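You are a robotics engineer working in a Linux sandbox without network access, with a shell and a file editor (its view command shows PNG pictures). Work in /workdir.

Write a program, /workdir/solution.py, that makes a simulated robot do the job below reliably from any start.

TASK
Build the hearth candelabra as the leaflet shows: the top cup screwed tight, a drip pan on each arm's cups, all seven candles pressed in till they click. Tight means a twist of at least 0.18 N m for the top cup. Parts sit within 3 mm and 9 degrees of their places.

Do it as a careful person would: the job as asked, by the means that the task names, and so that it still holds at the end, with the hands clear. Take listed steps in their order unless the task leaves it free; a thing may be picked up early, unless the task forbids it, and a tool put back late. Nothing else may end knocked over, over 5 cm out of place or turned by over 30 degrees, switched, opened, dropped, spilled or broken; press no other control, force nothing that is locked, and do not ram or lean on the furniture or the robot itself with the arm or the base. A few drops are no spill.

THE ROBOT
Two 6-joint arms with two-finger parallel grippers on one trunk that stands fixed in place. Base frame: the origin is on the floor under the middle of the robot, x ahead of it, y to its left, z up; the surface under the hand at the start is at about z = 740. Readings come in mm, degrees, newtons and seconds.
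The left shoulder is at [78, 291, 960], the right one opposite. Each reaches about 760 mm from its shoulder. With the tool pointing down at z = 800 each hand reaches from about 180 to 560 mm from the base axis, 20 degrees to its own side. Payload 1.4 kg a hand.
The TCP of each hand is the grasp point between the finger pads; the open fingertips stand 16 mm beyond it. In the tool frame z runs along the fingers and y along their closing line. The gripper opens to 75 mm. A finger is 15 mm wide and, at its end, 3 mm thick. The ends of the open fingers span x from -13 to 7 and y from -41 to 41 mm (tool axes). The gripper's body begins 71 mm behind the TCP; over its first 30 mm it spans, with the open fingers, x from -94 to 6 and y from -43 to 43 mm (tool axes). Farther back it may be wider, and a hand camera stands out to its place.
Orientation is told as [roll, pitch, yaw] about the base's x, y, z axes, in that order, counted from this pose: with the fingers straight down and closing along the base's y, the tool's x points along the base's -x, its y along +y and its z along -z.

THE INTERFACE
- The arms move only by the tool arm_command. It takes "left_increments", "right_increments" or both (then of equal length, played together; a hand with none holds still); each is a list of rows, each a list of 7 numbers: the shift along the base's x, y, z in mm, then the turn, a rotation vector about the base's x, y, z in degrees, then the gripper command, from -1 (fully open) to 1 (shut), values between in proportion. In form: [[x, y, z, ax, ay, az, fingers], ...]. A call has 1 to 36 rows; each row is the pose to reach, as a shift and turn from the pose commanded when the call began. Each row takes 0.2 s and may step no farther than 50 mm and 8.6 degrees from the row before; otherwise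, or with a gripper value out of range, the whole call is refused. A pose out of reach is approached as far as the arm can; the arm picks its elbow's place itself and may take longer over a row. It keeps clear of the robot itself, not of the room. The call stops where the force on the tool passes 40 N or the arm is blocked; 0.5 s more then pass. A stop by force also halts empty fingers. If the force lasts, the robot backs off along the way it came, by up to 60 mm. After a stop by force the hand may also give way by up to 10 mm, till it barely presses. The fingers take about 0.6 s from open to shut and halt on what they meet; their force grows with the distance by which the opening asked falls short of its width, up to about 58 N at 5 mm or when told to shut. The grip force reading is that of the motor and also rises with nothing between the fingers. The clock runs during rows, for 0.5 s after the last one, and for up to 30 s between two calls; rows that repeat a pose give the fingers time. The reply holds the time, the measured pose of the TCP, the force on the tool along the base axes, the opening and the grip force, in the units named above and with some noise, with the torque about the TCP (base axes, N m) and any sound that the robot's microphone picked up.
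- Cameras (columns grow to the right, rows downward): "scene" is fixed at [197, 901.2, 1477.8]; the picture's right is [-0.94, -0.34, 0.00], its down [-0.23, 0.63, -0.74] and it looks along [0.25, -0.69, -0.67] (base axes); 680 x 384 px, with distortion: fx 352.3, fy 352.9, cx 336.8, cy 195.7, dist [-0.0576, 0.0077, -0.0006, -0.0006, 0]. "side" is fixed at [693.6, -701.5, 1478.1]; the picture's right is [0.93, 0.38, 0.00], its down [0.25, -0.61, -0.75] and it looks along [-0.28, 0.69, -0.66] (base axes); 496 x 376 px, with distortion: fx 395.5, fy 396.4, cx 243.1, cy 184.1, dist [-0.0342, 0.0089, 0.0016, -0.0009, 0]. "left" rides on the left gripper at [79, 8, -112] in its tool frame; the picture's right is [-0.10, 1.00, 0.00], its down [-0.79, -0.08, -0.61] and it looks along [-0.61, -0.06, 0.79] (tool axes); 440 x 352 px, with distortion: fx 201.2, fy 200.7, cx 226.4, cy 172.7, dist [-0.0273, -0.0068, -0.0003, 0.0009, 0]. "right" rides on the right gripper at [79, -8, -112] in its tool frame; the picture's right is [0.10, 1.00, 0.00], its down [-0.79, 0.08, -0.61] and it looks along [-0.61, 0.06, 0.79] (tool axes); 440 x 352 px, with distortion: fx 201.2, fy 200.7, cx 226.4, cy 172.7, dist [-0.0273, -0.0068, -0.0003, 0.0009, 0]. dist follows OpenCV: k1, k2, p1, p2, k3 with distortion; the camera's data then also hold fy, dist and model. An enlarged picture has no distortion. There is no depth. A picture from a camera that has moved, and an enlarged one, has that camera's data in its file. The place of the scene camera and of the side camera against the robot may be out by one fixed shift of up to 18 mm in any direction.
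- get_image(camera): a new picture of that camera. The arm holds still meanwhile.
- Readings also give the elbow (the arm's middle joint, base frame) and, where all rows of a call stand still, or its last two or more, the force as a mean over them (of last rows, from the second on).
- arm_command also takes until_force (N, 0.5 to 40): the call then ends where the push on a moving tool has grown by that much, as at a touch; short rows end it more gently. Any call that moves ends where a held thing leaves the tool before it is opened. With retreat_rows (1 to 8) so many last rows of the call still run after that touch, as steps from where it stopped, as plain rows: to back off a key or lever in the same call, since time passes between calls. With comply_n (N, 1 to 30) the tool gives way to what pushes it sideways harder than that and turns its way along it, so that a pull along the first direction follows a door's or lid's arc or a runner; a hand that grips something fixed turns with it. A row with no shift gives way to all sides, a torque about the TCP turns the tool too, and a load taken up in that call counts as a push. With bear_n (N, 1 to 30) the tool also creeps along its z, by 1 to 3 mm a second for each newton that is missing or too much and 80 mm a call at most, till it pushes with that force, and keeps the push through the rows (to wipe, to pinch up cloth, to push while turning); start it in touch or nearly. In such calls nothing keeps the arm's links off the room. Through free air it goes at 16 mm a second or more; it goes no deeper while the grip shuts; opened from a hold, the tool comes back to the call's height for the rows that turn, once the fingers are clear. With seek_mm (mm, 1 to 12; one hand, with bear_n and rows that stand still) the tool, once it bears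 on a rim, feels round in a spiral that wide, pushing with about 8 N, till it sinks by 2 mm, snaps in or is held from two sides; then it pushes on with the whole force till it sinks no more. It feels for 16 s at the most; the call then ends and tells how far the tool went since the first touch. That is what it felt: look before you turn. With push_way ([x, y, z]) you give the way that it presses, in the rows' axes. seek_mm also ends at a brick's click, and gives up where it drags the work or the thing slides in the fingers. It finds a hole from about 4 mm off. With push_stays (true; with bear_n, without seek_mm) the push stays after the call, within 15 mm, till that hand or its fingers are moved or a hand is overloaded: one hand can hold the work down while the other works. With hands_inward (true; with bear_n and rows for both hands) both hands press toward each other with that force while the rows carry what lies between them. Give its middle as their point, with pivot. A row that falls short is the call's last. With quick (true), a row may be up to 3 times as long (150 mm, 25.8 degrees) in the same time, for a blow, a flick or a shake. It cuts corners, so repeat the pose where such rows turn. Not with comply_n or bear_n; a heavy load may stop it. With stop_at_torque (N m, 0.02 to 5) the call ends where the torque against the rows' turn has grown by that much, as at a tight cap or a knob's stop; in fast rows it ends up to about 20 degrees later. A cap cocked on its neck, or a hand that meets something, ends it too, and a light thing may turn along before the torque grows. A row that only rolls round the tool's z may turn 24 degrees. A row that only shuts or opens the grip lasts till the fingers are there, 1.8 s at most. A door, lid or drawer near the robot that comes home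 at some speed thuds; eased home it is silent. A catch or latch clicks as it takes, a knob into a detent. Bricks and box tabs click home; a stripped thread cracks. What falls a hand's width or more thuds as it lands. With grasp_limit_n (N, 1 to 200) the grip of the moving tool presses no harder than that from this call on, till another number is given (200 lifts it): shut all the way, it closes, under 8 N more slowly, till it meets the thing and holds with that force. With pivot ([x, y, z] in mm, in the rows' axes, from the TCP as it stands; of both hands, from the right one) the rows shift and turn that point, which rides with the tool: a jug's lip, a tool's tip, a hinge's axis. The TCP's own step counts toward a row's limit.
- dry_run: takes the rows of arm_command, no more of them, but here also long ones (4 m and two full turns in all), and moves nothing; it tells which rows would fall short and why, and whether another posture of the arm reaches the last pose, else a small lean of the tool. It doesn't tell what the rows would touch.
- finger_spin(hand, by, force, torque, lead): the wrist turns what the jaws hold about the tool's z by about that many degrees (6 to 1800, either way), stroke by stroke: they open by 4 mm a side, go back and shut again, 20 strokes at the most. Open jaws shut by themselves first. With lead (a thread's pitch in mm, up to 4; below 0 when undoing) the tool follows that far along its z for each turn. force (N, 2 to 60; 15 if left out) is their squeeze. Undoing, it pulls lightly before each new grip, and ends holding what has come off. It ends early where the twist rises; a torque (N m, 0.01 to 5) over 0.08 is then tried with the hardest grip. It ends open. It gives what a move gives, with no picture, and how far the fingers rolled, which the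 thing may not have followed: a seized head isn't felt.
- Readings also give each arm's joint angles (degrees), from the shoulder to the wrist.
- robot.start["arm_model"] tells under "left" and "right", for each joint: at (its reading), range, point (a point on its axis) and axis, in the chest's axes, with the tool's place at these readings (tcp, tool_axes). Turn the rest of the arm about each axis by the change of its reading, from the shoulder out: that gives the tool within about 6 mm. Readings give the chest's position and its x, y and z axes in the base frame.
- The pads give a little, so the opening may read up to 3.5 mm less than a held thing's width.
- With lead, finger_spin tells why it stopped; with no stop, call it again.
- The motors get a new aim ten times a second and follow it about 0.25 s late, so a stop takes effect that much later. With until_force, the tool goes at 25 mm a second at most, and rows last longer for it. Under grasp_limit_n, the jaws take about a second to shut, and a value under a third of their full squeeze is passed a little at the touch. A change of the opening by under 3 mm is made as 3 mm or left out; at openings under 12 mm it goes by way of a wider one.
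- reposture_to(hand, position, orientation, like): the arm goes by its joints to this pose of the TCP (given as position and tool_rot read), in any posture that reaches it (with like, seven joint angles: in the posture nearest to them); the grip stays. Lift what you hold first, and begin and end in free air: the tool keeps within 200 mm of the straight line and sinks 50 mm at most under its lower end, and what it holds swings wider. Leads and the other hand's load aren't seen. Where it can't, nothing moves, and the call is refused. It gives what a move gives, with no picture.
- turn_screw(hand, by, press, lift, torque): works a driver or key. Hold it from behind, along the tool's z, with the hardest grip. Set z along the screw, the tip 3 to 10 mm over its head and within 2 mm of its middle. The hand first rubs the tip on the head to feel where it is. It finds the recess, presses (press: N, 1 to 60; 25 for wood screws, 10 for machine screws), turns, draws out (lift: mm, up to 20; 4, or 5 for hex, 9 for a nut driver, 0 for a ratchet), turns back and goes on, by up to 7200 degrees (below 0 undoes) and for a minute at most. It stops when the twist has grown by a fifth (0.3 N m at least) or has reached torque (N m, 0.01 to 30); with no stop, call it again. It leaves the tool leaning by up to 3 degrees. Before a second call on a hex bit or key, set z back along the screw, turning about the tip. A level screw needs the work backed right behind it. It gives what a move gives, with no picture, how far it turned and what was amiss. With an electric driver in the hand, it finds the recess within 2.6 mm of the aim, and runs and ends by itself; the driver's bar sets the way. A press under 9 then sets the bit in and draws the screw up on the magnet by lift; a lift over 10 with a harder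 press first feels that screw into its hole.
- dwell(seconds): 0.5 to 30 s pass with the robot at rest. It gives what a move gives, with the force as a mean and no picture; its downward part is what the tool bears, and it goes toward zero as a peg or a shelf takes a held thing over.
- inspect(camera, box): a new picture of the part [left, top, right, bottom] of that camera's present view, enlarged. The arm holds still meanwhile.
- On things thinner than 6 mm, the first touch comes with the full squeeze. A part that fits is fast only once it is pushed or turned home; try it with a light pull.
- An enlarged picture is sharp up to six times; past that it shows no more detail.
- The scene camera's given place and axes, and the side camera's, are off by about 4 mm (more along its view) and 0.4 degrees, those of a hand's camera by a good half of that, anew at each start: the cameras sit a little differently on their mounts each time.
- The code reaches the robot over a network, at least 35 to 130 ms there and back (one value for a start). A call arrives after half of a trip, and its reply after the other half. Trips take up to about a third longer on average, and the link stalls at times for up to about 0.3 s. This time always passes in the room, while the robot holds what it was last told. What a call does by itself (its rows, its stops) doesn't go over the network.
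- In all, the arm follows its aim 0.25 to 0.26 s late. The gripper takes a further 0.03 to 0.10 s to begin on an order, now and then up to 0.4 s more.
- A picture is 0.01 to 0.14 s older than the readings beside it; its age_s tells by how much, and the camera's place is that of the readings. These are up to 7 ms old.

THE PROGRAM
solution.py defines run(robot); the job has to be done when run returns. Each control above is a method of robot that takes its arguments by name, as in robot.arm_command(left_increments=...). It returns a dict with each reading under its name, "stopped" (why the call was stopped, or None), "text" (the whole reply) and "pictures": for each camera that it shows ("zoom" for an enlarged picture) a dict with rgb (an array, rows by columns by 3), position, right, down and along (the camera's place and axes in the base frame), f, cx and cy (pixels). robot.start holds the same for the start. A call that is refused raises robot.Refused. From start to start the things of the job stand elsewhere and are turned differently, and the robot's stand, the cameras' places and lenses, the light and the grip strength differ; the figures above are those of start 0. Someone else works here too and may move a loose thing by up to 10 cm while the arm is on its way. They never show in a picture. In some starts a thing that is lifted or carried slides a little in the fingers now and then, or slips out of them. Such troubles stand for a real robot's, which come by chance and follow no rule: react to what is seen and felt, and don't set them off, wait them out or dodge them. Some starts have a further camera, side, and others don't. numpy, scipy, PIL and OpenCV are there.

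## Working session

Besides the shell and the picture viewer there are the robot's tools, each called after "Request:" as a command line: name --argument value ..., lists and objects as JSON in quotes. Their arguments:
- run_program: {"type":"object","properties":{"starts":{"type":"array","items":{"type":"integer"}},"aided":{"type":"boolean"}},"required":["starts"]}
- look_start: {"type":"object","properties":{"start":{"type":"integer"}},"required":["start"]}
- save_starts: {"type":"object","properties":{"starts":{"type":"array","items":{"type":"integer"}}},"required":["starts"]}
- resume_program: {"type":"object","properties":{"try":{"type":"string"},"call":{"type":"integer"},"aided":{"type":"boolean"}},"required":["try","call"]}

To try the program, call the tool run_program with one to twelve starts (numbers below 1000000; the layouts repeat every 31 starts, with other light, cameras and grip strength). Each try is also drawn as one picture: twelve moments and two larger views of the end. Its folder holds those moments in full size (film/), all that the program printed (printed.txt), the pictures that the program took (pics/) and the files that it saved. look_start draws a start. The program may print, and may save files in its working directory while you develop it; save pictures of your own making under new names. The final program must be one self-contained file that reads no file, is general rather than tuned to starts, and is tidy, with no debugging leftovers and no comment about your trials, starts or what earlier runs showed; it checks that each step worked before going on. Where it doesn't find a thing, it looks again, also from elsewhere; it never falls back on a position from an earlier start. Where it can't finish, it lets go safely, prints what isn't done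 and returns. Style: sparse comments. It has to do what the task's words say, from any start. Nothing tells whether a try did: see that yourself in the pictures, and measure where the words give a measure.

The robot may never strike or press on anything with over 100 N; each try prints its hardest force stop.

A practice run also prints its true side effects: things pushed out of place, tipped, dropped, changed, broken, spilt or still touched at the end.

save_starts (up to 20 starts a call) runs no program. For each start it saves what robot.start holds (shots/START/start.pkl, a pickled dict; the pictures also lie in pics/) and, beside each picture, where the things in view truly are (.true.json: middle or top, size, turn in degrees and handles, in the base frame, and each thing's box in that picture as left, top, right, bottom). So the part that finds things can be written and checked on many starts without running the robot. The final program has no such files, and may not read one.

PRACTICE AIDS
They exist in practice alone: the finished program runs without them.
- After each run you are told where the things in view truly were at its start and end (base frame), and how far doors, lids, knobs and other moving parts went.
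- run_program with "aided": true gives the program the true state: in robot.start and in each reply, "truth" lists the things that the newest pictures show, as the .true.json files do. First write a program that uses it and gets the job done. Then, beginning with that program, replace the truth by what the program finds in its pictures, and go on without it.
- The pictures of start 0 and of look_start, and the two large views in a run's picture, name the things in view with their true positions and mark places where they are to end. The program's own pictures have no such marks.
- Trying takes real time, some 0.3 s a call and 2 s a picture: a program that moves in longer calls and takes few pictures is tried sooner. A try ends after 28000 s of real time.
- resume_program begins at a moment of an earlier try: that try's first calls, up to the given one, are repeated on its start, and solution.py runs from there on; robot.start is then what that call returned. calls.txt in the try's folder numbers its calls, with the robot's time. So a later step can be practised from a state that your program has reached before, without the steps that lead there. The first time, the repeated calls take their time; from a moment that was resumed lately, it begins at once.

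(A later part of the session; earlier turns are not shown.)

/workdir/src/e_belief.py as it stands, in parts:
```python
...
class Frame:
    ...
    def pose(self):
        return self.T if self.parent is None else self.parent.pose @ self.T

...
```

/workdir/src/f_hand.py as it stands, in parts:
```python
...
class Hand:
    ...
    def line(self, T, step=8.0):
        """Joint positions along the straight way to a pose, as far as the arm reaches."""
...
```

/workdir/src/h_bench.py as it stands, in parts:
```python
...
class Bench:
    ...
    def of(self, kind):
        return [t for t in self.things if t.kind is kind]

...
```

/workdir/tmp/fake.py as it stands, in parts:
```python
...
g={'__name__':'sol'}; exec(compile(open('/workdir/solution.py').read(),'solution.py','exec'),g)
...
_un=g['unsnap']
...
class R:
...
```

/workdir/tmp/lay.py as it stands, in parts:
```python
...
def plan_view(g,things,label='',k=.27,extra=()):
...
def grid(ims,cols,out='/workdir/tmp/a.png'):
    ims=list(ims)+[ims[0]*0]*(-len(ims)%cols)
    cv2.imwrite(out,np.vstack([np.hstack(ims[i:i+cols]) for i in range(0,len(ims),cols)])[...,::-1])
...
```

Request:
run_program --starts '[43,48,39,40]' --aided true

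```text
start 43: the program ran to its end; ended at 87 s after 73 calls; force stops 0; side effects: none; picture: runs/025_start43/film.png
truly, at the start (base frame, mm): candelabra foot middle [505.0, 199.0, 827.0], turned -134.0 degrees; brass sleeve middle [325.0, 232.0, 754.0], turned 88.0 degrees; long iron arm middle [526.0, 497.0, 760.0], turned 2.0 degrees; brass sleeve middle [333.0, 71.0, 754.0], turned 5.0 degrees; medium iron arm middle [406.0, 358.0, 760.0], turned 3.0 degrees; brass sleeve middle [329.0, 120.0, 754.0], turned -30.0 degrees; short iron arm middle [395.0, 664.0, 760.0], turned -13.0 degrees; drip pan middle [575.0, 29.0, 745.0], turned -37.0 degrees; drip pan middle [352.0, -115.0, 745.0], turned 51.0 degrees; drip pan middle [330.0, -319.0, 745.0], turned 176.0 degrees; drip pan middle [728.0, -125.0, 745.0], turned -71.0 degrees; drip pan middle [572.0, -310.0, 745.0], turned 70.0 degrees; drip pan middle [434.0, -302.0, 745.0], turned 22.0 degrees; top cup middle [602.0, 386.0, 756.0], turned -165.0 degrees; dinner candle middle [487.0, -72.0, 794.0], turned -72.0 degrees; dinner candle middle [503.0, -121.0, 794.0], turned -72.0 degrees
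truly, at the end (base frame, mm): candelabra foot middle [505.0, 199.0, 827.0], turned -134.0 degrees; brass sleeve middle [325.0, 232.0, 754.0], turned 88.0 degrees; long iron arm middle [526.0, 497.0, 760.0], turned 2.0 degrees; brass sleeve middle [333.0, 71.0, 754.0], turned 5.0 degrees; medium iron arm middle [406.0, 358.0, 760.0], turned 3.0 degrees; brass sleeve middle [329.0, 120.0, 754.0], turned -30.0 degrees; short iron arm middle [395.0, 664.0, 760.0], turned -13.0 degrees; drip pan middle [575.0, 29.0, 745.0], turned -37.0 degrees; drip pan middle [352.0, -115.0, 745.0], turned 51.0 degrees; drip pan middle [330.0, -319.0, 745.0], turned 176.0 degrees; drip pan middle [728.0, -125.0, 745.0], turned -71.0 degrees; drip pan middle [572.0, -310.0, 745.0], turned 70.0 degrees; drip pan middle [434.0, -302.0, 745.0], turned 22.0 degrees; top cup middle [602.0, 386.0, 756.0], turned -165.0 degrees; dinner candle middle [487.0, -72.0, 794.0], turned -72.0 degrees; dinner candle middle [503.0, -121.0, 794.0], turned -72.0 degrees
missing []
calls 73 real 85 cpu 19

start 48: the program ran to its end; ended at 79 s after 71 calls; force stops 0; side effects: none; picture: runs/025_start48/film.png
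truly, at the start (base frame, mm): candelabra foot middle [538.0, 91.0, 827.0], turned -176.0 degrees; brass sleeve middle [336.0, 96.0, 754.0], turned 36.0 degrees; long iron arm middle [535.0, 391.0, 760.0], turned 4.0 degrees; brass sleeve middle [660.0, -21.0, 754.0], turned -156.0 degrees; medium iron arm middle [498.0, 304.0, 760.0], turned 0.0 degrees; brass sleeve middle [386.0, 139.0, 754.0], turned 62.0 degrees; short iron arm middle [426.0, 500.0, 760.0], turned 15.0 degrees; drip pan middle [680.0, -87.0, 745.0], turned -159.0 degrees; drip pan middle [370.0, -303.0, 745.0], turned 78.0 degrees; drip pan middle [632.0, -423.0, 745.0], turned -113.0 degrees; drip pan middle [536.0, -81.0, 745.0], turned 10.0 degrees; drip pan middle [465.0, -412.0, 745.0], turned -96.0 degrees; drip pan middle [363.0, -80.0, 745.0], turned -143.0 degrees; top cup middle [693.0, 169.0, 756.0], turned 57.0 degrees; dinner candle middle [469.0, -206.0, 794.0], turned -55.0 degrees; dinner candle middle [499.0, -248.0, 794.0], turned -55.0 degrees
truly, at the end (base frame, mm): candelabra foot middle [538.0, 91.0, 827.0], turned -176.0 degrees; brass sleeve middle [336.0, 96.0, 754.0], turned 36.0 degrees; long iron arm middle [535.0, 391.0, 760.0], turned 4.0 degrees; brass sleeve middle [660.0, -21.0, 754.0], turned -156.0 degrees; medium iron arm middle [498.0, 304.0, 760.0], turned 0.0 degrees; brass sleeve middle [386.0, 139.0, 754.0], turned 62.0 degrees; short iron arm middle [426.0, 500.0, 760.0], turned 15.0 degrees; drip pan middle [680.0, -87.0, 745.0], turned -159.0 degrees; drip pan middle [370.0, -303.0, 745.0], turned 78.0 degrees; drip pan middle [632.0, -423.0, 745.0], turned -113.0 degrees; drip pan middle [536.0, -81.0, 745.0], turned 10.0 degrees; drip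 pan middle [465.0, -412.0, 745.0], turned -96.0 degrees; drip pan middle [363.0, -80.0, 745.0], turned -143.0 degrees; top cup middle [693.0, 169.0, 756.0], turned 57.0 degrees; dinner candle middle [469.0, -206.0, 794.0], turned -55.0 degrees; dinner candle middle [499.0, -248.0, 794.0], turned -55.0 degrees
missing []
calls 71 real 81 cpu 19

start 39: the program ran to its end; ended at 80 s after 77 calls; force stops 0; side effects: none; picture: runs/025_start39/film.png
truly, at the start (base frame, mm): candelabra foot middle [496.0, 3.0, 827.0], turned 171.0 degrees; brass sleeve middle [604.0, 127.0, 754.0], turned 17.0 degrees; long iron arm middle [504.0, 266.0, 760.0], turned 2.0 degrees; brass sleeve middle [621.0, 24.0, 754.0], turned 158.0 degrees; medium iron arm middle [421.0, 174.0, 760.0], turned 0.0 degrees; brass sleeve middle [621.0, 179.0, 754.0], turned -5.0 degrees; short iron arm middle [429.0, 423.0, 760.0], turned -97.0 degrees; drip pan middle [355.0, -75.0, 745.0], turned -149.0 degrees; drip pan middle [363.0, -160.0, 745.0], turned 70.0 degrees; drip pan middle [348.0, -358.0, 745.0], turned 33.0 degrees; drip pan middle [640.0, -80.0, 745.0], turned -9.0 degrees; drip pan middle [357.0, -252.0, 745.0], turned -142.0 degrees; drip pan middle [580.0, -164.0, 745.0], turned 51.0 degrees; top cup middle [547.0, 374.0, 756.0], turned 67.0 degrees; dinner candle middle [517.0, -267.0, 794.0], turned -110.0 degrees; dinner candle middle [499.0, -315.0, 794.0], turned -110.0 degrees
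truly, at the end (base frame, mm): candelabra foot middle [496.0, 3.0, 827.0], turned 171.0 degrees; brass sleeve middle [604.0, 127.0, 754.0], turned 17.0 degrees; long iron arm middle [504.0, 266.0, 760.0], turned 2.0 degrees; brass sleeve middle [621.0, 24.0, 754.0], turned 158.0 degrees; medium iron arm middle [421.0, 174.0, 760.0], turned 0.0 degrees; brass sleeve middle [621.0, 179.0, 754.0], turned -5.0 degrees; short iron arm middle [429.0, 423.0, 760.0], turned -97.0 degrees; drip pan middle [355.0, -75.0, 745.0], turned -149.0 degrees; drip pan middle [363.0, -160.0, 745.0], turned 70.0 degrees; drip pan middle [348.0, -358.0, 745.0], turned 33.0 degrees; drip pan middle [640.0, -80.0, 745.0], turned -9.0 degrees; drip pan middle [357.0, -252.0, 745.0], turned -142.0 degrees; drip pan middle [580.0, -164.0, 745.0], turned 51.0 degrees; top cup middle [547.0, 374.0, 756.0], turned 67.0 degrees; dinner candle middle [517.0, -267.0, 794.0], turned -110.0 degrees; dinner candle middle [499.0, -315.0, 794.0], turned -110.0 degrees
missing []
calls 77 real 87 cpu 22

start 40: the program ran to its end; ended at 116 s after 93 calls; force stops 0; side effects: none; picture: runs/025_start40/film.png
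truly, at the start (base frame, mm): candelabra foot middle [475.0, 64.0, 827.0], turned 157.0 degrees; brass sleeve middle [667.0, 349.0, 754.0], turned -164.0 degrees; long iron arm middle [435.0, 259.0, 760.0], turned -1.0 degrees; brass sleeve middle [301.0, -78.0, 754.0], turned -51.0 degrees; medium iron arm middle [442.0, 198.0, 760.0], turned 1.0 degrees; brass sleeve middle [298.0, 85.0, 754.0], turned 108.0 degrees; short iron arm middle [392.0, 354.0, 760.0], turned -178.0 degrees; drip pan middle [327.0, -305.0, 745.0], turned -83.0 degrees; drip pan middle [470.0, -253.0, 745.0], turned -103.0 degrees; drip pan middle [350.0, -399.0, 745.0], turned -40.0 degrees; drip pan middle [542.0, -163.0, 745.0], turned -147.0 degrees; drip pan middle [348.0, -548.0, 745.0], turned 9.0 degrees; drip pan middle [539.0, -537.0, 745.0], turned -39.0 degrees; top cup middle [548.0, 437.0, 756.0], turned 18.0 degrees; dinner candle middle [545.0, -262.0, 794.0], turned -88.0 degrees; dinner candle middle [547.0, -314.0, 794.0], turned -88.0 degrees
truly, at the end (base frame, mm): candelabra foot middle [475.0, 64.0, 827.0], turned 157.0 degrees; brass sleeve middle [667.0, 349.0, 754.0], turned -164.0 degrees; long iron arm middle [435.0, 259.0, 760.0], turned -1.0 degrees; brass sleeve middle [301.0, -78.0, 754.0], turned -51.0 degrees; medium iron arm middle [442.0, 198.0, 760.0], turned 1.0 degrees; brass sleeve middle [298.0, 85.0, 754.0], turned 108.0 degrees; short iron arm middle [392.0, 354.0, 760.0], turned -178.0 degrees; drip pan middle [327.0, -305.0, 745.0], turned -83.0 degrees; drip pan middle [470.0, -253.0, 745.0], turned -103.0 degrees; drip pan middle [350.0, -399.0, 745.0], turned -40.0 degrees; drip pan middle [542.0, -163.0, 745.0], turned -147.0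 degrees; drip pan middle [348.0, -548.0, 745.0], turned 9.0 degrees; drip pan middle [539.0, -537.0, 745.0], turned -39.0 degrees; top cup middle [548.0, 437.0, 756.0], turned 18.0 degrees; dinner candle middle [545.0, -262.0, 794.0], turned -88.0 degrees; dinner candle middle [547.0, -314.0, 794.0], turned -88.0 degrees
missing []
calls 93 real 113 cpu 25
```

```bash
cd /workdir; cat > tmp/ev.py <<'E'
import sys,glob,re; sys.path.insert(0,'/workdir/tmp')
import fake,lay; g=fake.g; np=g['np']; cv2=g['cv2']
ims=[]
for run in sorted(glob.glob(f'/workdir/runs/{sys.argv[1]}*')):
    n=int(run.split('start')[1]); r=fake.R(n%31); g['REC']=g['Rec'](r)
    b=fake._un(sorted(glob.glob(run+'/snap_*.pkl'),key=lambda s:int(s.split('_')[-1][:-4]))[0]); t=g['Bench'](r); g['from_truth'](t,n)
    E=[]
    for x in b.things:
        y=min(t.of(x.kind),key=lambda y:np.linalg.norm(y.middle-x.middle)); d=x.middle-y.middle
        ax=2 if x.kind.round else 0; per={g['FOOT']:60,g['CUP']:360}.get(x.kind,180)
        a=g['wrap'](g['bearing'](x.pose[:3,ax])-g['bearing'](y.pose[:3,ax]),per) if not(x.kind.round and x.upright) else 0
        E.append((x.kind.name,d,a))
    D=np.array([e[1] for e in E]); m=np.median(D,0)
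    print(n,'shift',m.round(1),'worst',[(e[0],(e[1]-m).round(1),round(e[2],1)) for e in sorted(E,key=lambda e:-np.linalg.norm(e[1]-m))[:3]],'yaw',max(abs(e[2]) for e in E).round(1),len(E))
    im=lay.plan_view(g,b.things,n,.5); C=g['CELLS'][b.table]
    for p in C[::1]: 
        u=(int((800-p[1])*.5),int((780-p[0])*.5))
        if 0<=u[0]<700 and 0<=u[1]<320: im[u[1],u[0]]=(0,160,0)
    for T,h,_ in b.walls: cv2.line(im,(int((800-T[1,3]-25)*.5),int((780-T[0,3]+150)*.5)),(int((800-T[1,3]+25)*.5),int((780-T[0,3]+150)*.5)),(255,0,0),2)
    ims.append(im)
lay.grid(ims,2)
E
python3 tmp/ev.py 025; grep -v "resync\|travel" runs/025_start40/notes.txt | cut -c1-130 | head -120
```

```text
[1 0s]   fit gripper sup 0.96 n 151 d [ 2.5 -0.3 -0.3 -0.2  0.2  0.3] sd [2.5 2.5 2.5 0.2 0.2 0.2]
[1 0s] calib True
[2 0s]   fit gripper sup 0.97 n 152 d [-1.9 -0.5  0.7 -0.1  0.1 -0.2] sd [2.5 2.5 2.5 0.2 0.2 0.2]
[2 0s] calib True
[7 12s]   seed brass [548.44 443.67 755.  ] 1291.48
[8 12s]     match top cup 0 0.65 0.70 0.95
[8 12s]     match sleeve 0 0.43 0.34 0.67
[8 12s]     match sleeve 1 0.39 0.28 0.70
[8 12s]     match top cup 1 0.36 0.21 0.61
[8 12s]   found top cup True [546.92 444.44 755.7 ]
[8 12s]   seed brass [564.49 199.9  755.  ] 957.38
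[9 12s]     match long arm 1 0.71 0.82 0.93
[9 12s]     match sleeve 1 0.66 0.51 0.92
[9 12s]     match top cup 1 0.63 0.57 0.61
[9 12s]     match sleeve 0 0.49 0.54 0.92
[9 12s]   seed brass [476.56 357.92 755.  ] 777.18
[10 12s]     match long arm 1 0.70 0.82 0.93
[10 12s]     match top cup 1 0.64 0.60 0.64
[10 12s]     match sleeve 1 0.62 0.54 0.91
[10 12s]     match top cup -1 0.49 0.32 0.52
[10 12s]   seed brass [585.6  261.48 755.  ] 894.51
[11 12s]     match long arm 1 0.74 0.81 0.93
[11 12s]     match sleeve 1 0.67 0.58 0.91
[11 12s]     match top cup 1 0.64 0.56 0.62
[11 12s]     match sleeve 0 0.52 0.46 0.92
[12 12s]     match short arm 1 0.43 0.44 0.30
[16 20s]   fit top cup sup 0.76 n 240 d [-4.9 -1.9 -0.9 -0.   0.  -0.5] sd [8.5 5.  5.4 2.  0.6 0.8]
[16 20s]   seed brass [311.56 355.79 755.  ] 856.91
[17 20s]     match top cup 1 0.68 0.53 0.69
[17 20s]     match long arm 1 0.67 0.71 0.90
[17 20s]     match sleeve 1 0.62 0.47 0.84
[17 20s]     match top cup -1 0.59 0.37 0.60
[18 20s]     match short arm 1 0.63 0.82 0.86
[18 20s]     match medium arm 1 0.31 0.41 0.57
[18 20s]     match long arm 1 0.29 0.41 0.60
[18 20s]   found short arm True [387.46 354.54 760.  ]
[21 27s]   seed brass [470.57  64.44 755.  ] 1252.34
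[22 27s]     match foot 1 0.59 0.77 0.74
[22 27s]     match drip pan -1 0.41 0.33 0.67
[22 27s]     match sleeve 0 0.40 0.22 0.40
[22 27s]     match drip pan 1 0.32 0.24 0.65
[22 27s]   found foot True [470.66  66.01 826.33]
[22 27s]   seed brass [333.8  199.76 755.  ] 698.09
[23 27s]     match long arm 1 0.74 0.75 0.89
[23 27s]     match top cup 1 0.66 0.53 0.67
[23 27s]     match sleeve 1 0.65 0.41 0.84
[23 27s]     match top cup -1 0.55 0.32 0.61
[24 27s]     match short arm 1 0.41 0.48 0.47
[24 27s]   seed brass [293.21  84.77 755.  ] 521.45
[25 27s]     match sleeve 1 0.82 0.66 0.92
[25 27s]     match top cup 1 0.74 0.27 0.65
[25 27s]     match long arm 1 0.57 0.18 0.81
[25 27s]     match top cup -1 0.51 0.25 0.57
[25 27s]   found sleeve True [293.    86.24 754.  ]
[29 34s]   fit top cup sup 0.79 n 215 d [-1.1  1.2  1.   0.  -0.1 -0.1] sd [4.5 4.1 3.1 0.4 0.5 0.5]
[29 34s]   seed wood [ 559.46 -320.    755.  ] 12084.84
[30 34s]     match rack 1 0.41 0.69 0.50
[31 34s]   fit candle sup 0.84 n 100 d [-0.9  1.6  0.9 -0.1 -0.1  0. ] sd [2.2 2.7 1.6 1.2 1.2 2. ]
[32 34s]   fit candle sup 0.81 n 97 d [-1.3  1.6  1.  -0.2 -0.2 -0. ] sd [2.  2.5 1.5 1.2 1.2 2. ]
[33 34s]   fit candle sup 0.77 n 95 d [-0.2  0.6  0.2 -0.2 -0.2  0. ] sd [1.8 2.2 1.4 1.2 1.2 2. ]
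[34 34s]   fit candle sup 0.69 n 75 d [-0.2  0.2 -0.  -0.3 -0.1 -0. ] sd [1.7 2.2 1.3 1.2 1.2 2. ]
[35 34s]   fit candle sup 0.75 n 94 d [ 0.3 -0.2 -0.4 -0.3 -0.1 -0. ] sd [1.7 2.  1.3 1.2 1.2 2. ]
[36 34s]   fit candle sup 0.73 n 65 d [ 0.  -0.1 -0.2 -0.4 -0.  -0. ] sd [1.6 2.  1.2 1.2 1.2 2. ]
[37 34s]   fit candle sup 0.76 n 52 d [ 0.4 -0.2 -0.2 -0.1  0.1  0. ] sd [1.6 1.9 1.2 1.2 1.2 2. ]
[37 34s]   found rack True [ 572.19 -334.9   754.  ]
[37 34s]   seed brass [ 459.17 -239.55  755.  ] 1809.03
[38 34s]     match drip pan -1 0.77 0.51 0.93
[38 34s]     match drip pan 1 0.70 0.75 0.98
[38 34s]     match top cup 0 0.36 0.29 0.59
[38 34s]     match top cup -1 0.35 0.28 0.48
[38 34s]   found drip pan True [ 468.66 -251.42  744.99]
[38 34s]   seed brass [300.55 265.01 755.  ] 810.05
[39 34s]     match long arm 1 0.79 0.84 0.92
[39 34s]     match top cup 1 0.65 0.56 0.67
[39 34s]     match sleeve 1 0.60 0.44 0.88
[39 34s]     match top cup -1 0.57 0.41 0.58
[39 34s]   seed brass [297.85 -75.85 755.  ] 855.08
[40 34s]     match sleeve 1 0.78 0.81 0.94
[40 34s]     match top cup 1 0.59 0.31 0.61
[40 34s]     match sleeve 0 0.58 0.44 0.92
[40 34s]     match long arm 1 0.48 0.25 0.88
[40 34s]   found sleeve True [299.13 -76.27 754.  ]
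[40 34s]   seed brass [ 528.97 -152.2   755.  ] 1629.62
[41 34s]     match drip pan -1 0.76 0.54 0.92
[41 34s]     match drip pan 1 0.69 0.74 0.98
[41 34s]     match top cup 0 0.35 0.24 0.55
[41 34s]     match top cup -1 0.33 0.27 0.49
[41 34s]   found drip pan True [ 540.66 -160.61  744.99]
[41 34s]   seed brass [339.21 198.23 755.  ] 764.33
[42 34s]     match long arm 1 0.76 0.74 0.92
[42 34s]     match top cup 1 0.66 0.56 0.67
[42 34s]     match sleeve 1 0.63 0.53 0.90
[42 34s]     match top cup -1 0.57 0.36 0.57
[43 34s]     match medium arm 1 0.64 0.79 0.88
[43 34s]     match short arm 1 0.35 0.49 0.53
[43 34s]     match long arm 1 0.33 0.43 0.57
[43 34s]   found medium arm True [438.11 199.91 760.  ]
[49 54s]   fit rack sup 0.83 n 160 d [  9.1 -17.3   2.3  -1.4  -1.1  -2. ] sd [32.1 24.1 18.1  2.4  3.3  3.1]
[49 54s]   seed brass [ 341.95 -542.37  755.  ] 2159.79
[50 54s]     match drip pan -1 0.86 0.56 0.98
[50 54s]     match drip pan 1 0.83 0.94 0.98
[50 54s]     match long arm 1 0.61 0.40 0.43
[50 54s]     match sleeve 1 0.58 0.49 0.51
[50 54s]   found drip pan True [ 346.33 -545.48  745.  ]
[50 54s]   seed brass [ 529.4  -531.49  755.  ] 1695.59
[51 54s]     match drip pan -1 0.82 0.65 0.95
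[51 54s]     match drip pan 1 0.72 0.83 0.98
[51 54s]     match sleeve 1 0.55 0.28 0.53
[51 54s]     match sleeve 0 0.44 0.38 0.50
[51 54s]   found drip pan True [ 537.93 -534.78  745.  ]
[55 60s]   fit rack sup 0.89 n 255 d [-2.   1.2 -0.4  0.1  0.2 -0.2] sd [3.3 3.4 2.8 0.5 0.4 0.5]
[55 60s]   seed brass [ 320.54 -301.69  755.  ] 1944.00
[56 60s]     match drip pan -1 0.89 0.58 0.98
[56 60s]     match drip pan 1 0.88 0.92 0.98
[56 60s]     match top cup 1 0.77 0.43 0.50
[56 60s]     match sleeve 1 0.73 0.37 0.44
[56 60s]   found drip pan True [ 323.12 -302.86  745.01]
[56 60s]   seed brass [ 344.81 -392.61  755.  ] 1885.86
[57 60s]     match drip pan -1 0.87 0.60 0.95
[57 60s]     match drip pan 1 0.85 0.95 0.98Traceback (most recent call last):
  File "/workdir/tmp/ev.py", line 14, in <module>
    print(n,'shift',m.round(1),'worst',[(e[0],(e[1]-m).round(1),round(e[2],1)) for e in sorted(E,key=lambda e:-np.linalg.norm(e[1]-m))[:3]],'yaw',max(abs(e[2]) for e in E).round(1),len(E))
                                                                                                                                                  ^^^^^^^^^^^^^^^^^^^^^^^^^^^^^^^
AttributeError: 'float' object has no attribute 'round'
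```

View /workdir/tmp/a.png

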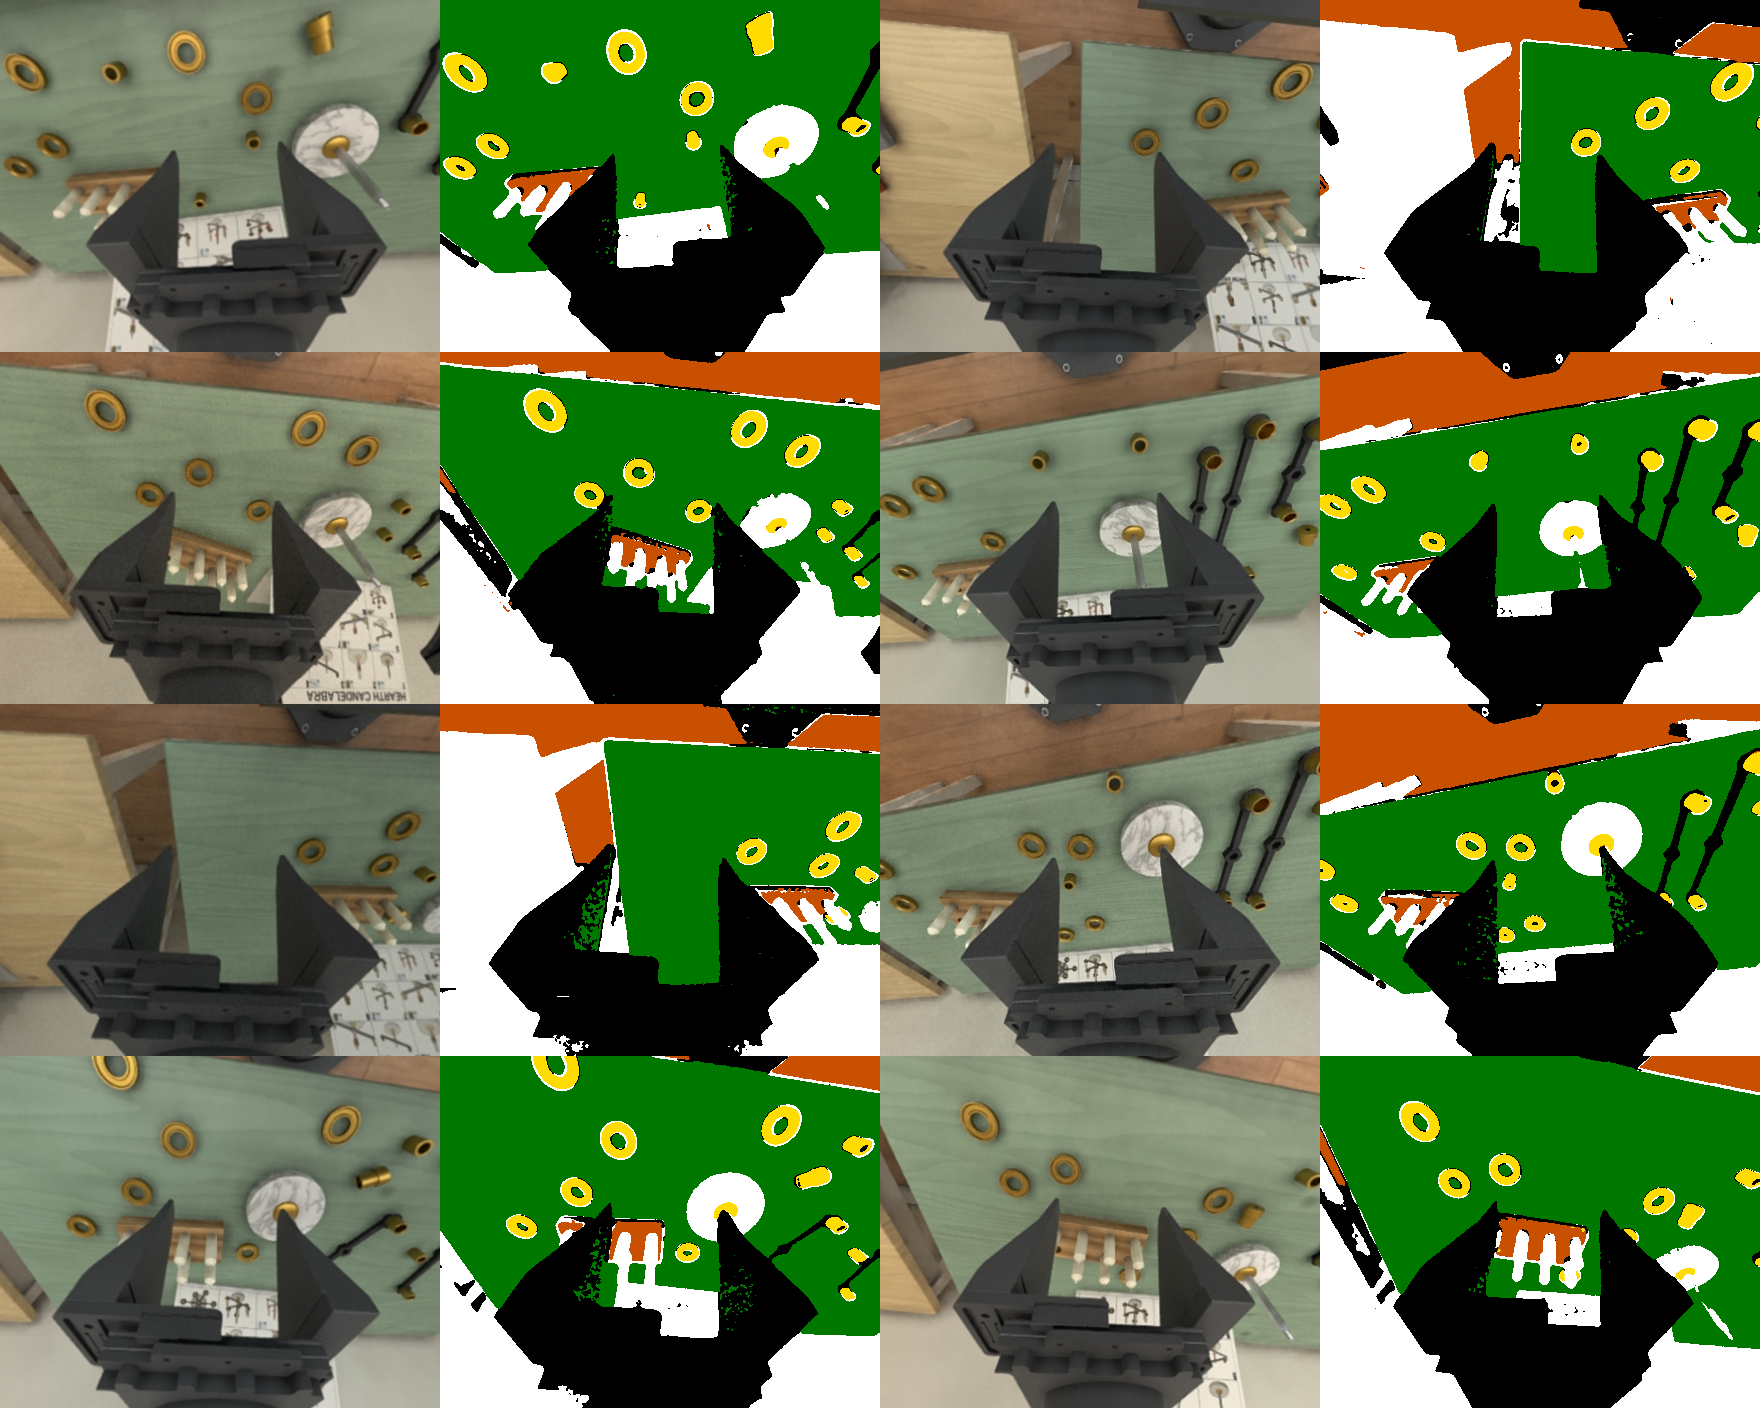

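```bash
cd /workdir && sed -i "s/max(abs(e\[2\]) for e in E).round(1)/round(max(abs(e[2]) for e in E),1)/" tmp/ev.py && python3 tmp/ev.py 025; grep -h -A1 "seed wood" runs/025*/notes.txt | grep match; grep -h "fit candle" runs/025*/notes.txt | awk '{print $6}' | sort | head -8 | xargs
```

```text
39 shift [ 3.5 -0.1 -0. ] worst [('drip pan', array([ 1.9, -1.1,  0. ]), 0), ('sleeve', array([1. , 1.2, 0. ]), 0), ('sleeve', array([0.6, 1.1, 0. ]), 0)] yaw 0.5 22
40 shift [-4.1  1.8  0. ] worst [('sleeve', array([-1.9, -0.3,  0. ]), 0), ('foot', array([-1.2, -0.8, -0.6]), 0.3), ('drip pan', array([ 1.5, -0.3, -0. ]), 0)] yaw 0.5 22
43 shift [ 1.2 -5.2  0. ] worst [('short arm', array([3.1, 1.8, 0. ]), -0.6), ('top cup', array([ 2.8,  0.8, -0. ]), -0.2), ('foot', array([ 1.7,  1.5, -0.7]), 2.3)] yaw 2.3 22
48 shift [-3.4  3.5 -0. ] worst [('short arm', array([-4.4, -1.3, -0. ]), 0.2), ('long arm', array([-4. , -0.4,  0. ]), 0.8), ('sleeve', array([-3.2, -1.7,  0. ]), 0)] yaw 0.9 22
[47 48s]     match rack 1 0.61 0.67 0.59
[30 34s]     match rack 1 0.41 0.69 0.50
[24 30s]     match rack 1 0.48 0.48 0.39
[43 52s]     match rack 1 0.56 0.61 0.48
[35 34s]     match rack 1 0.43 0.85 0.55
0.02 0.06 0.08 0.65 0.69 0.69 0.72 0.73
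```

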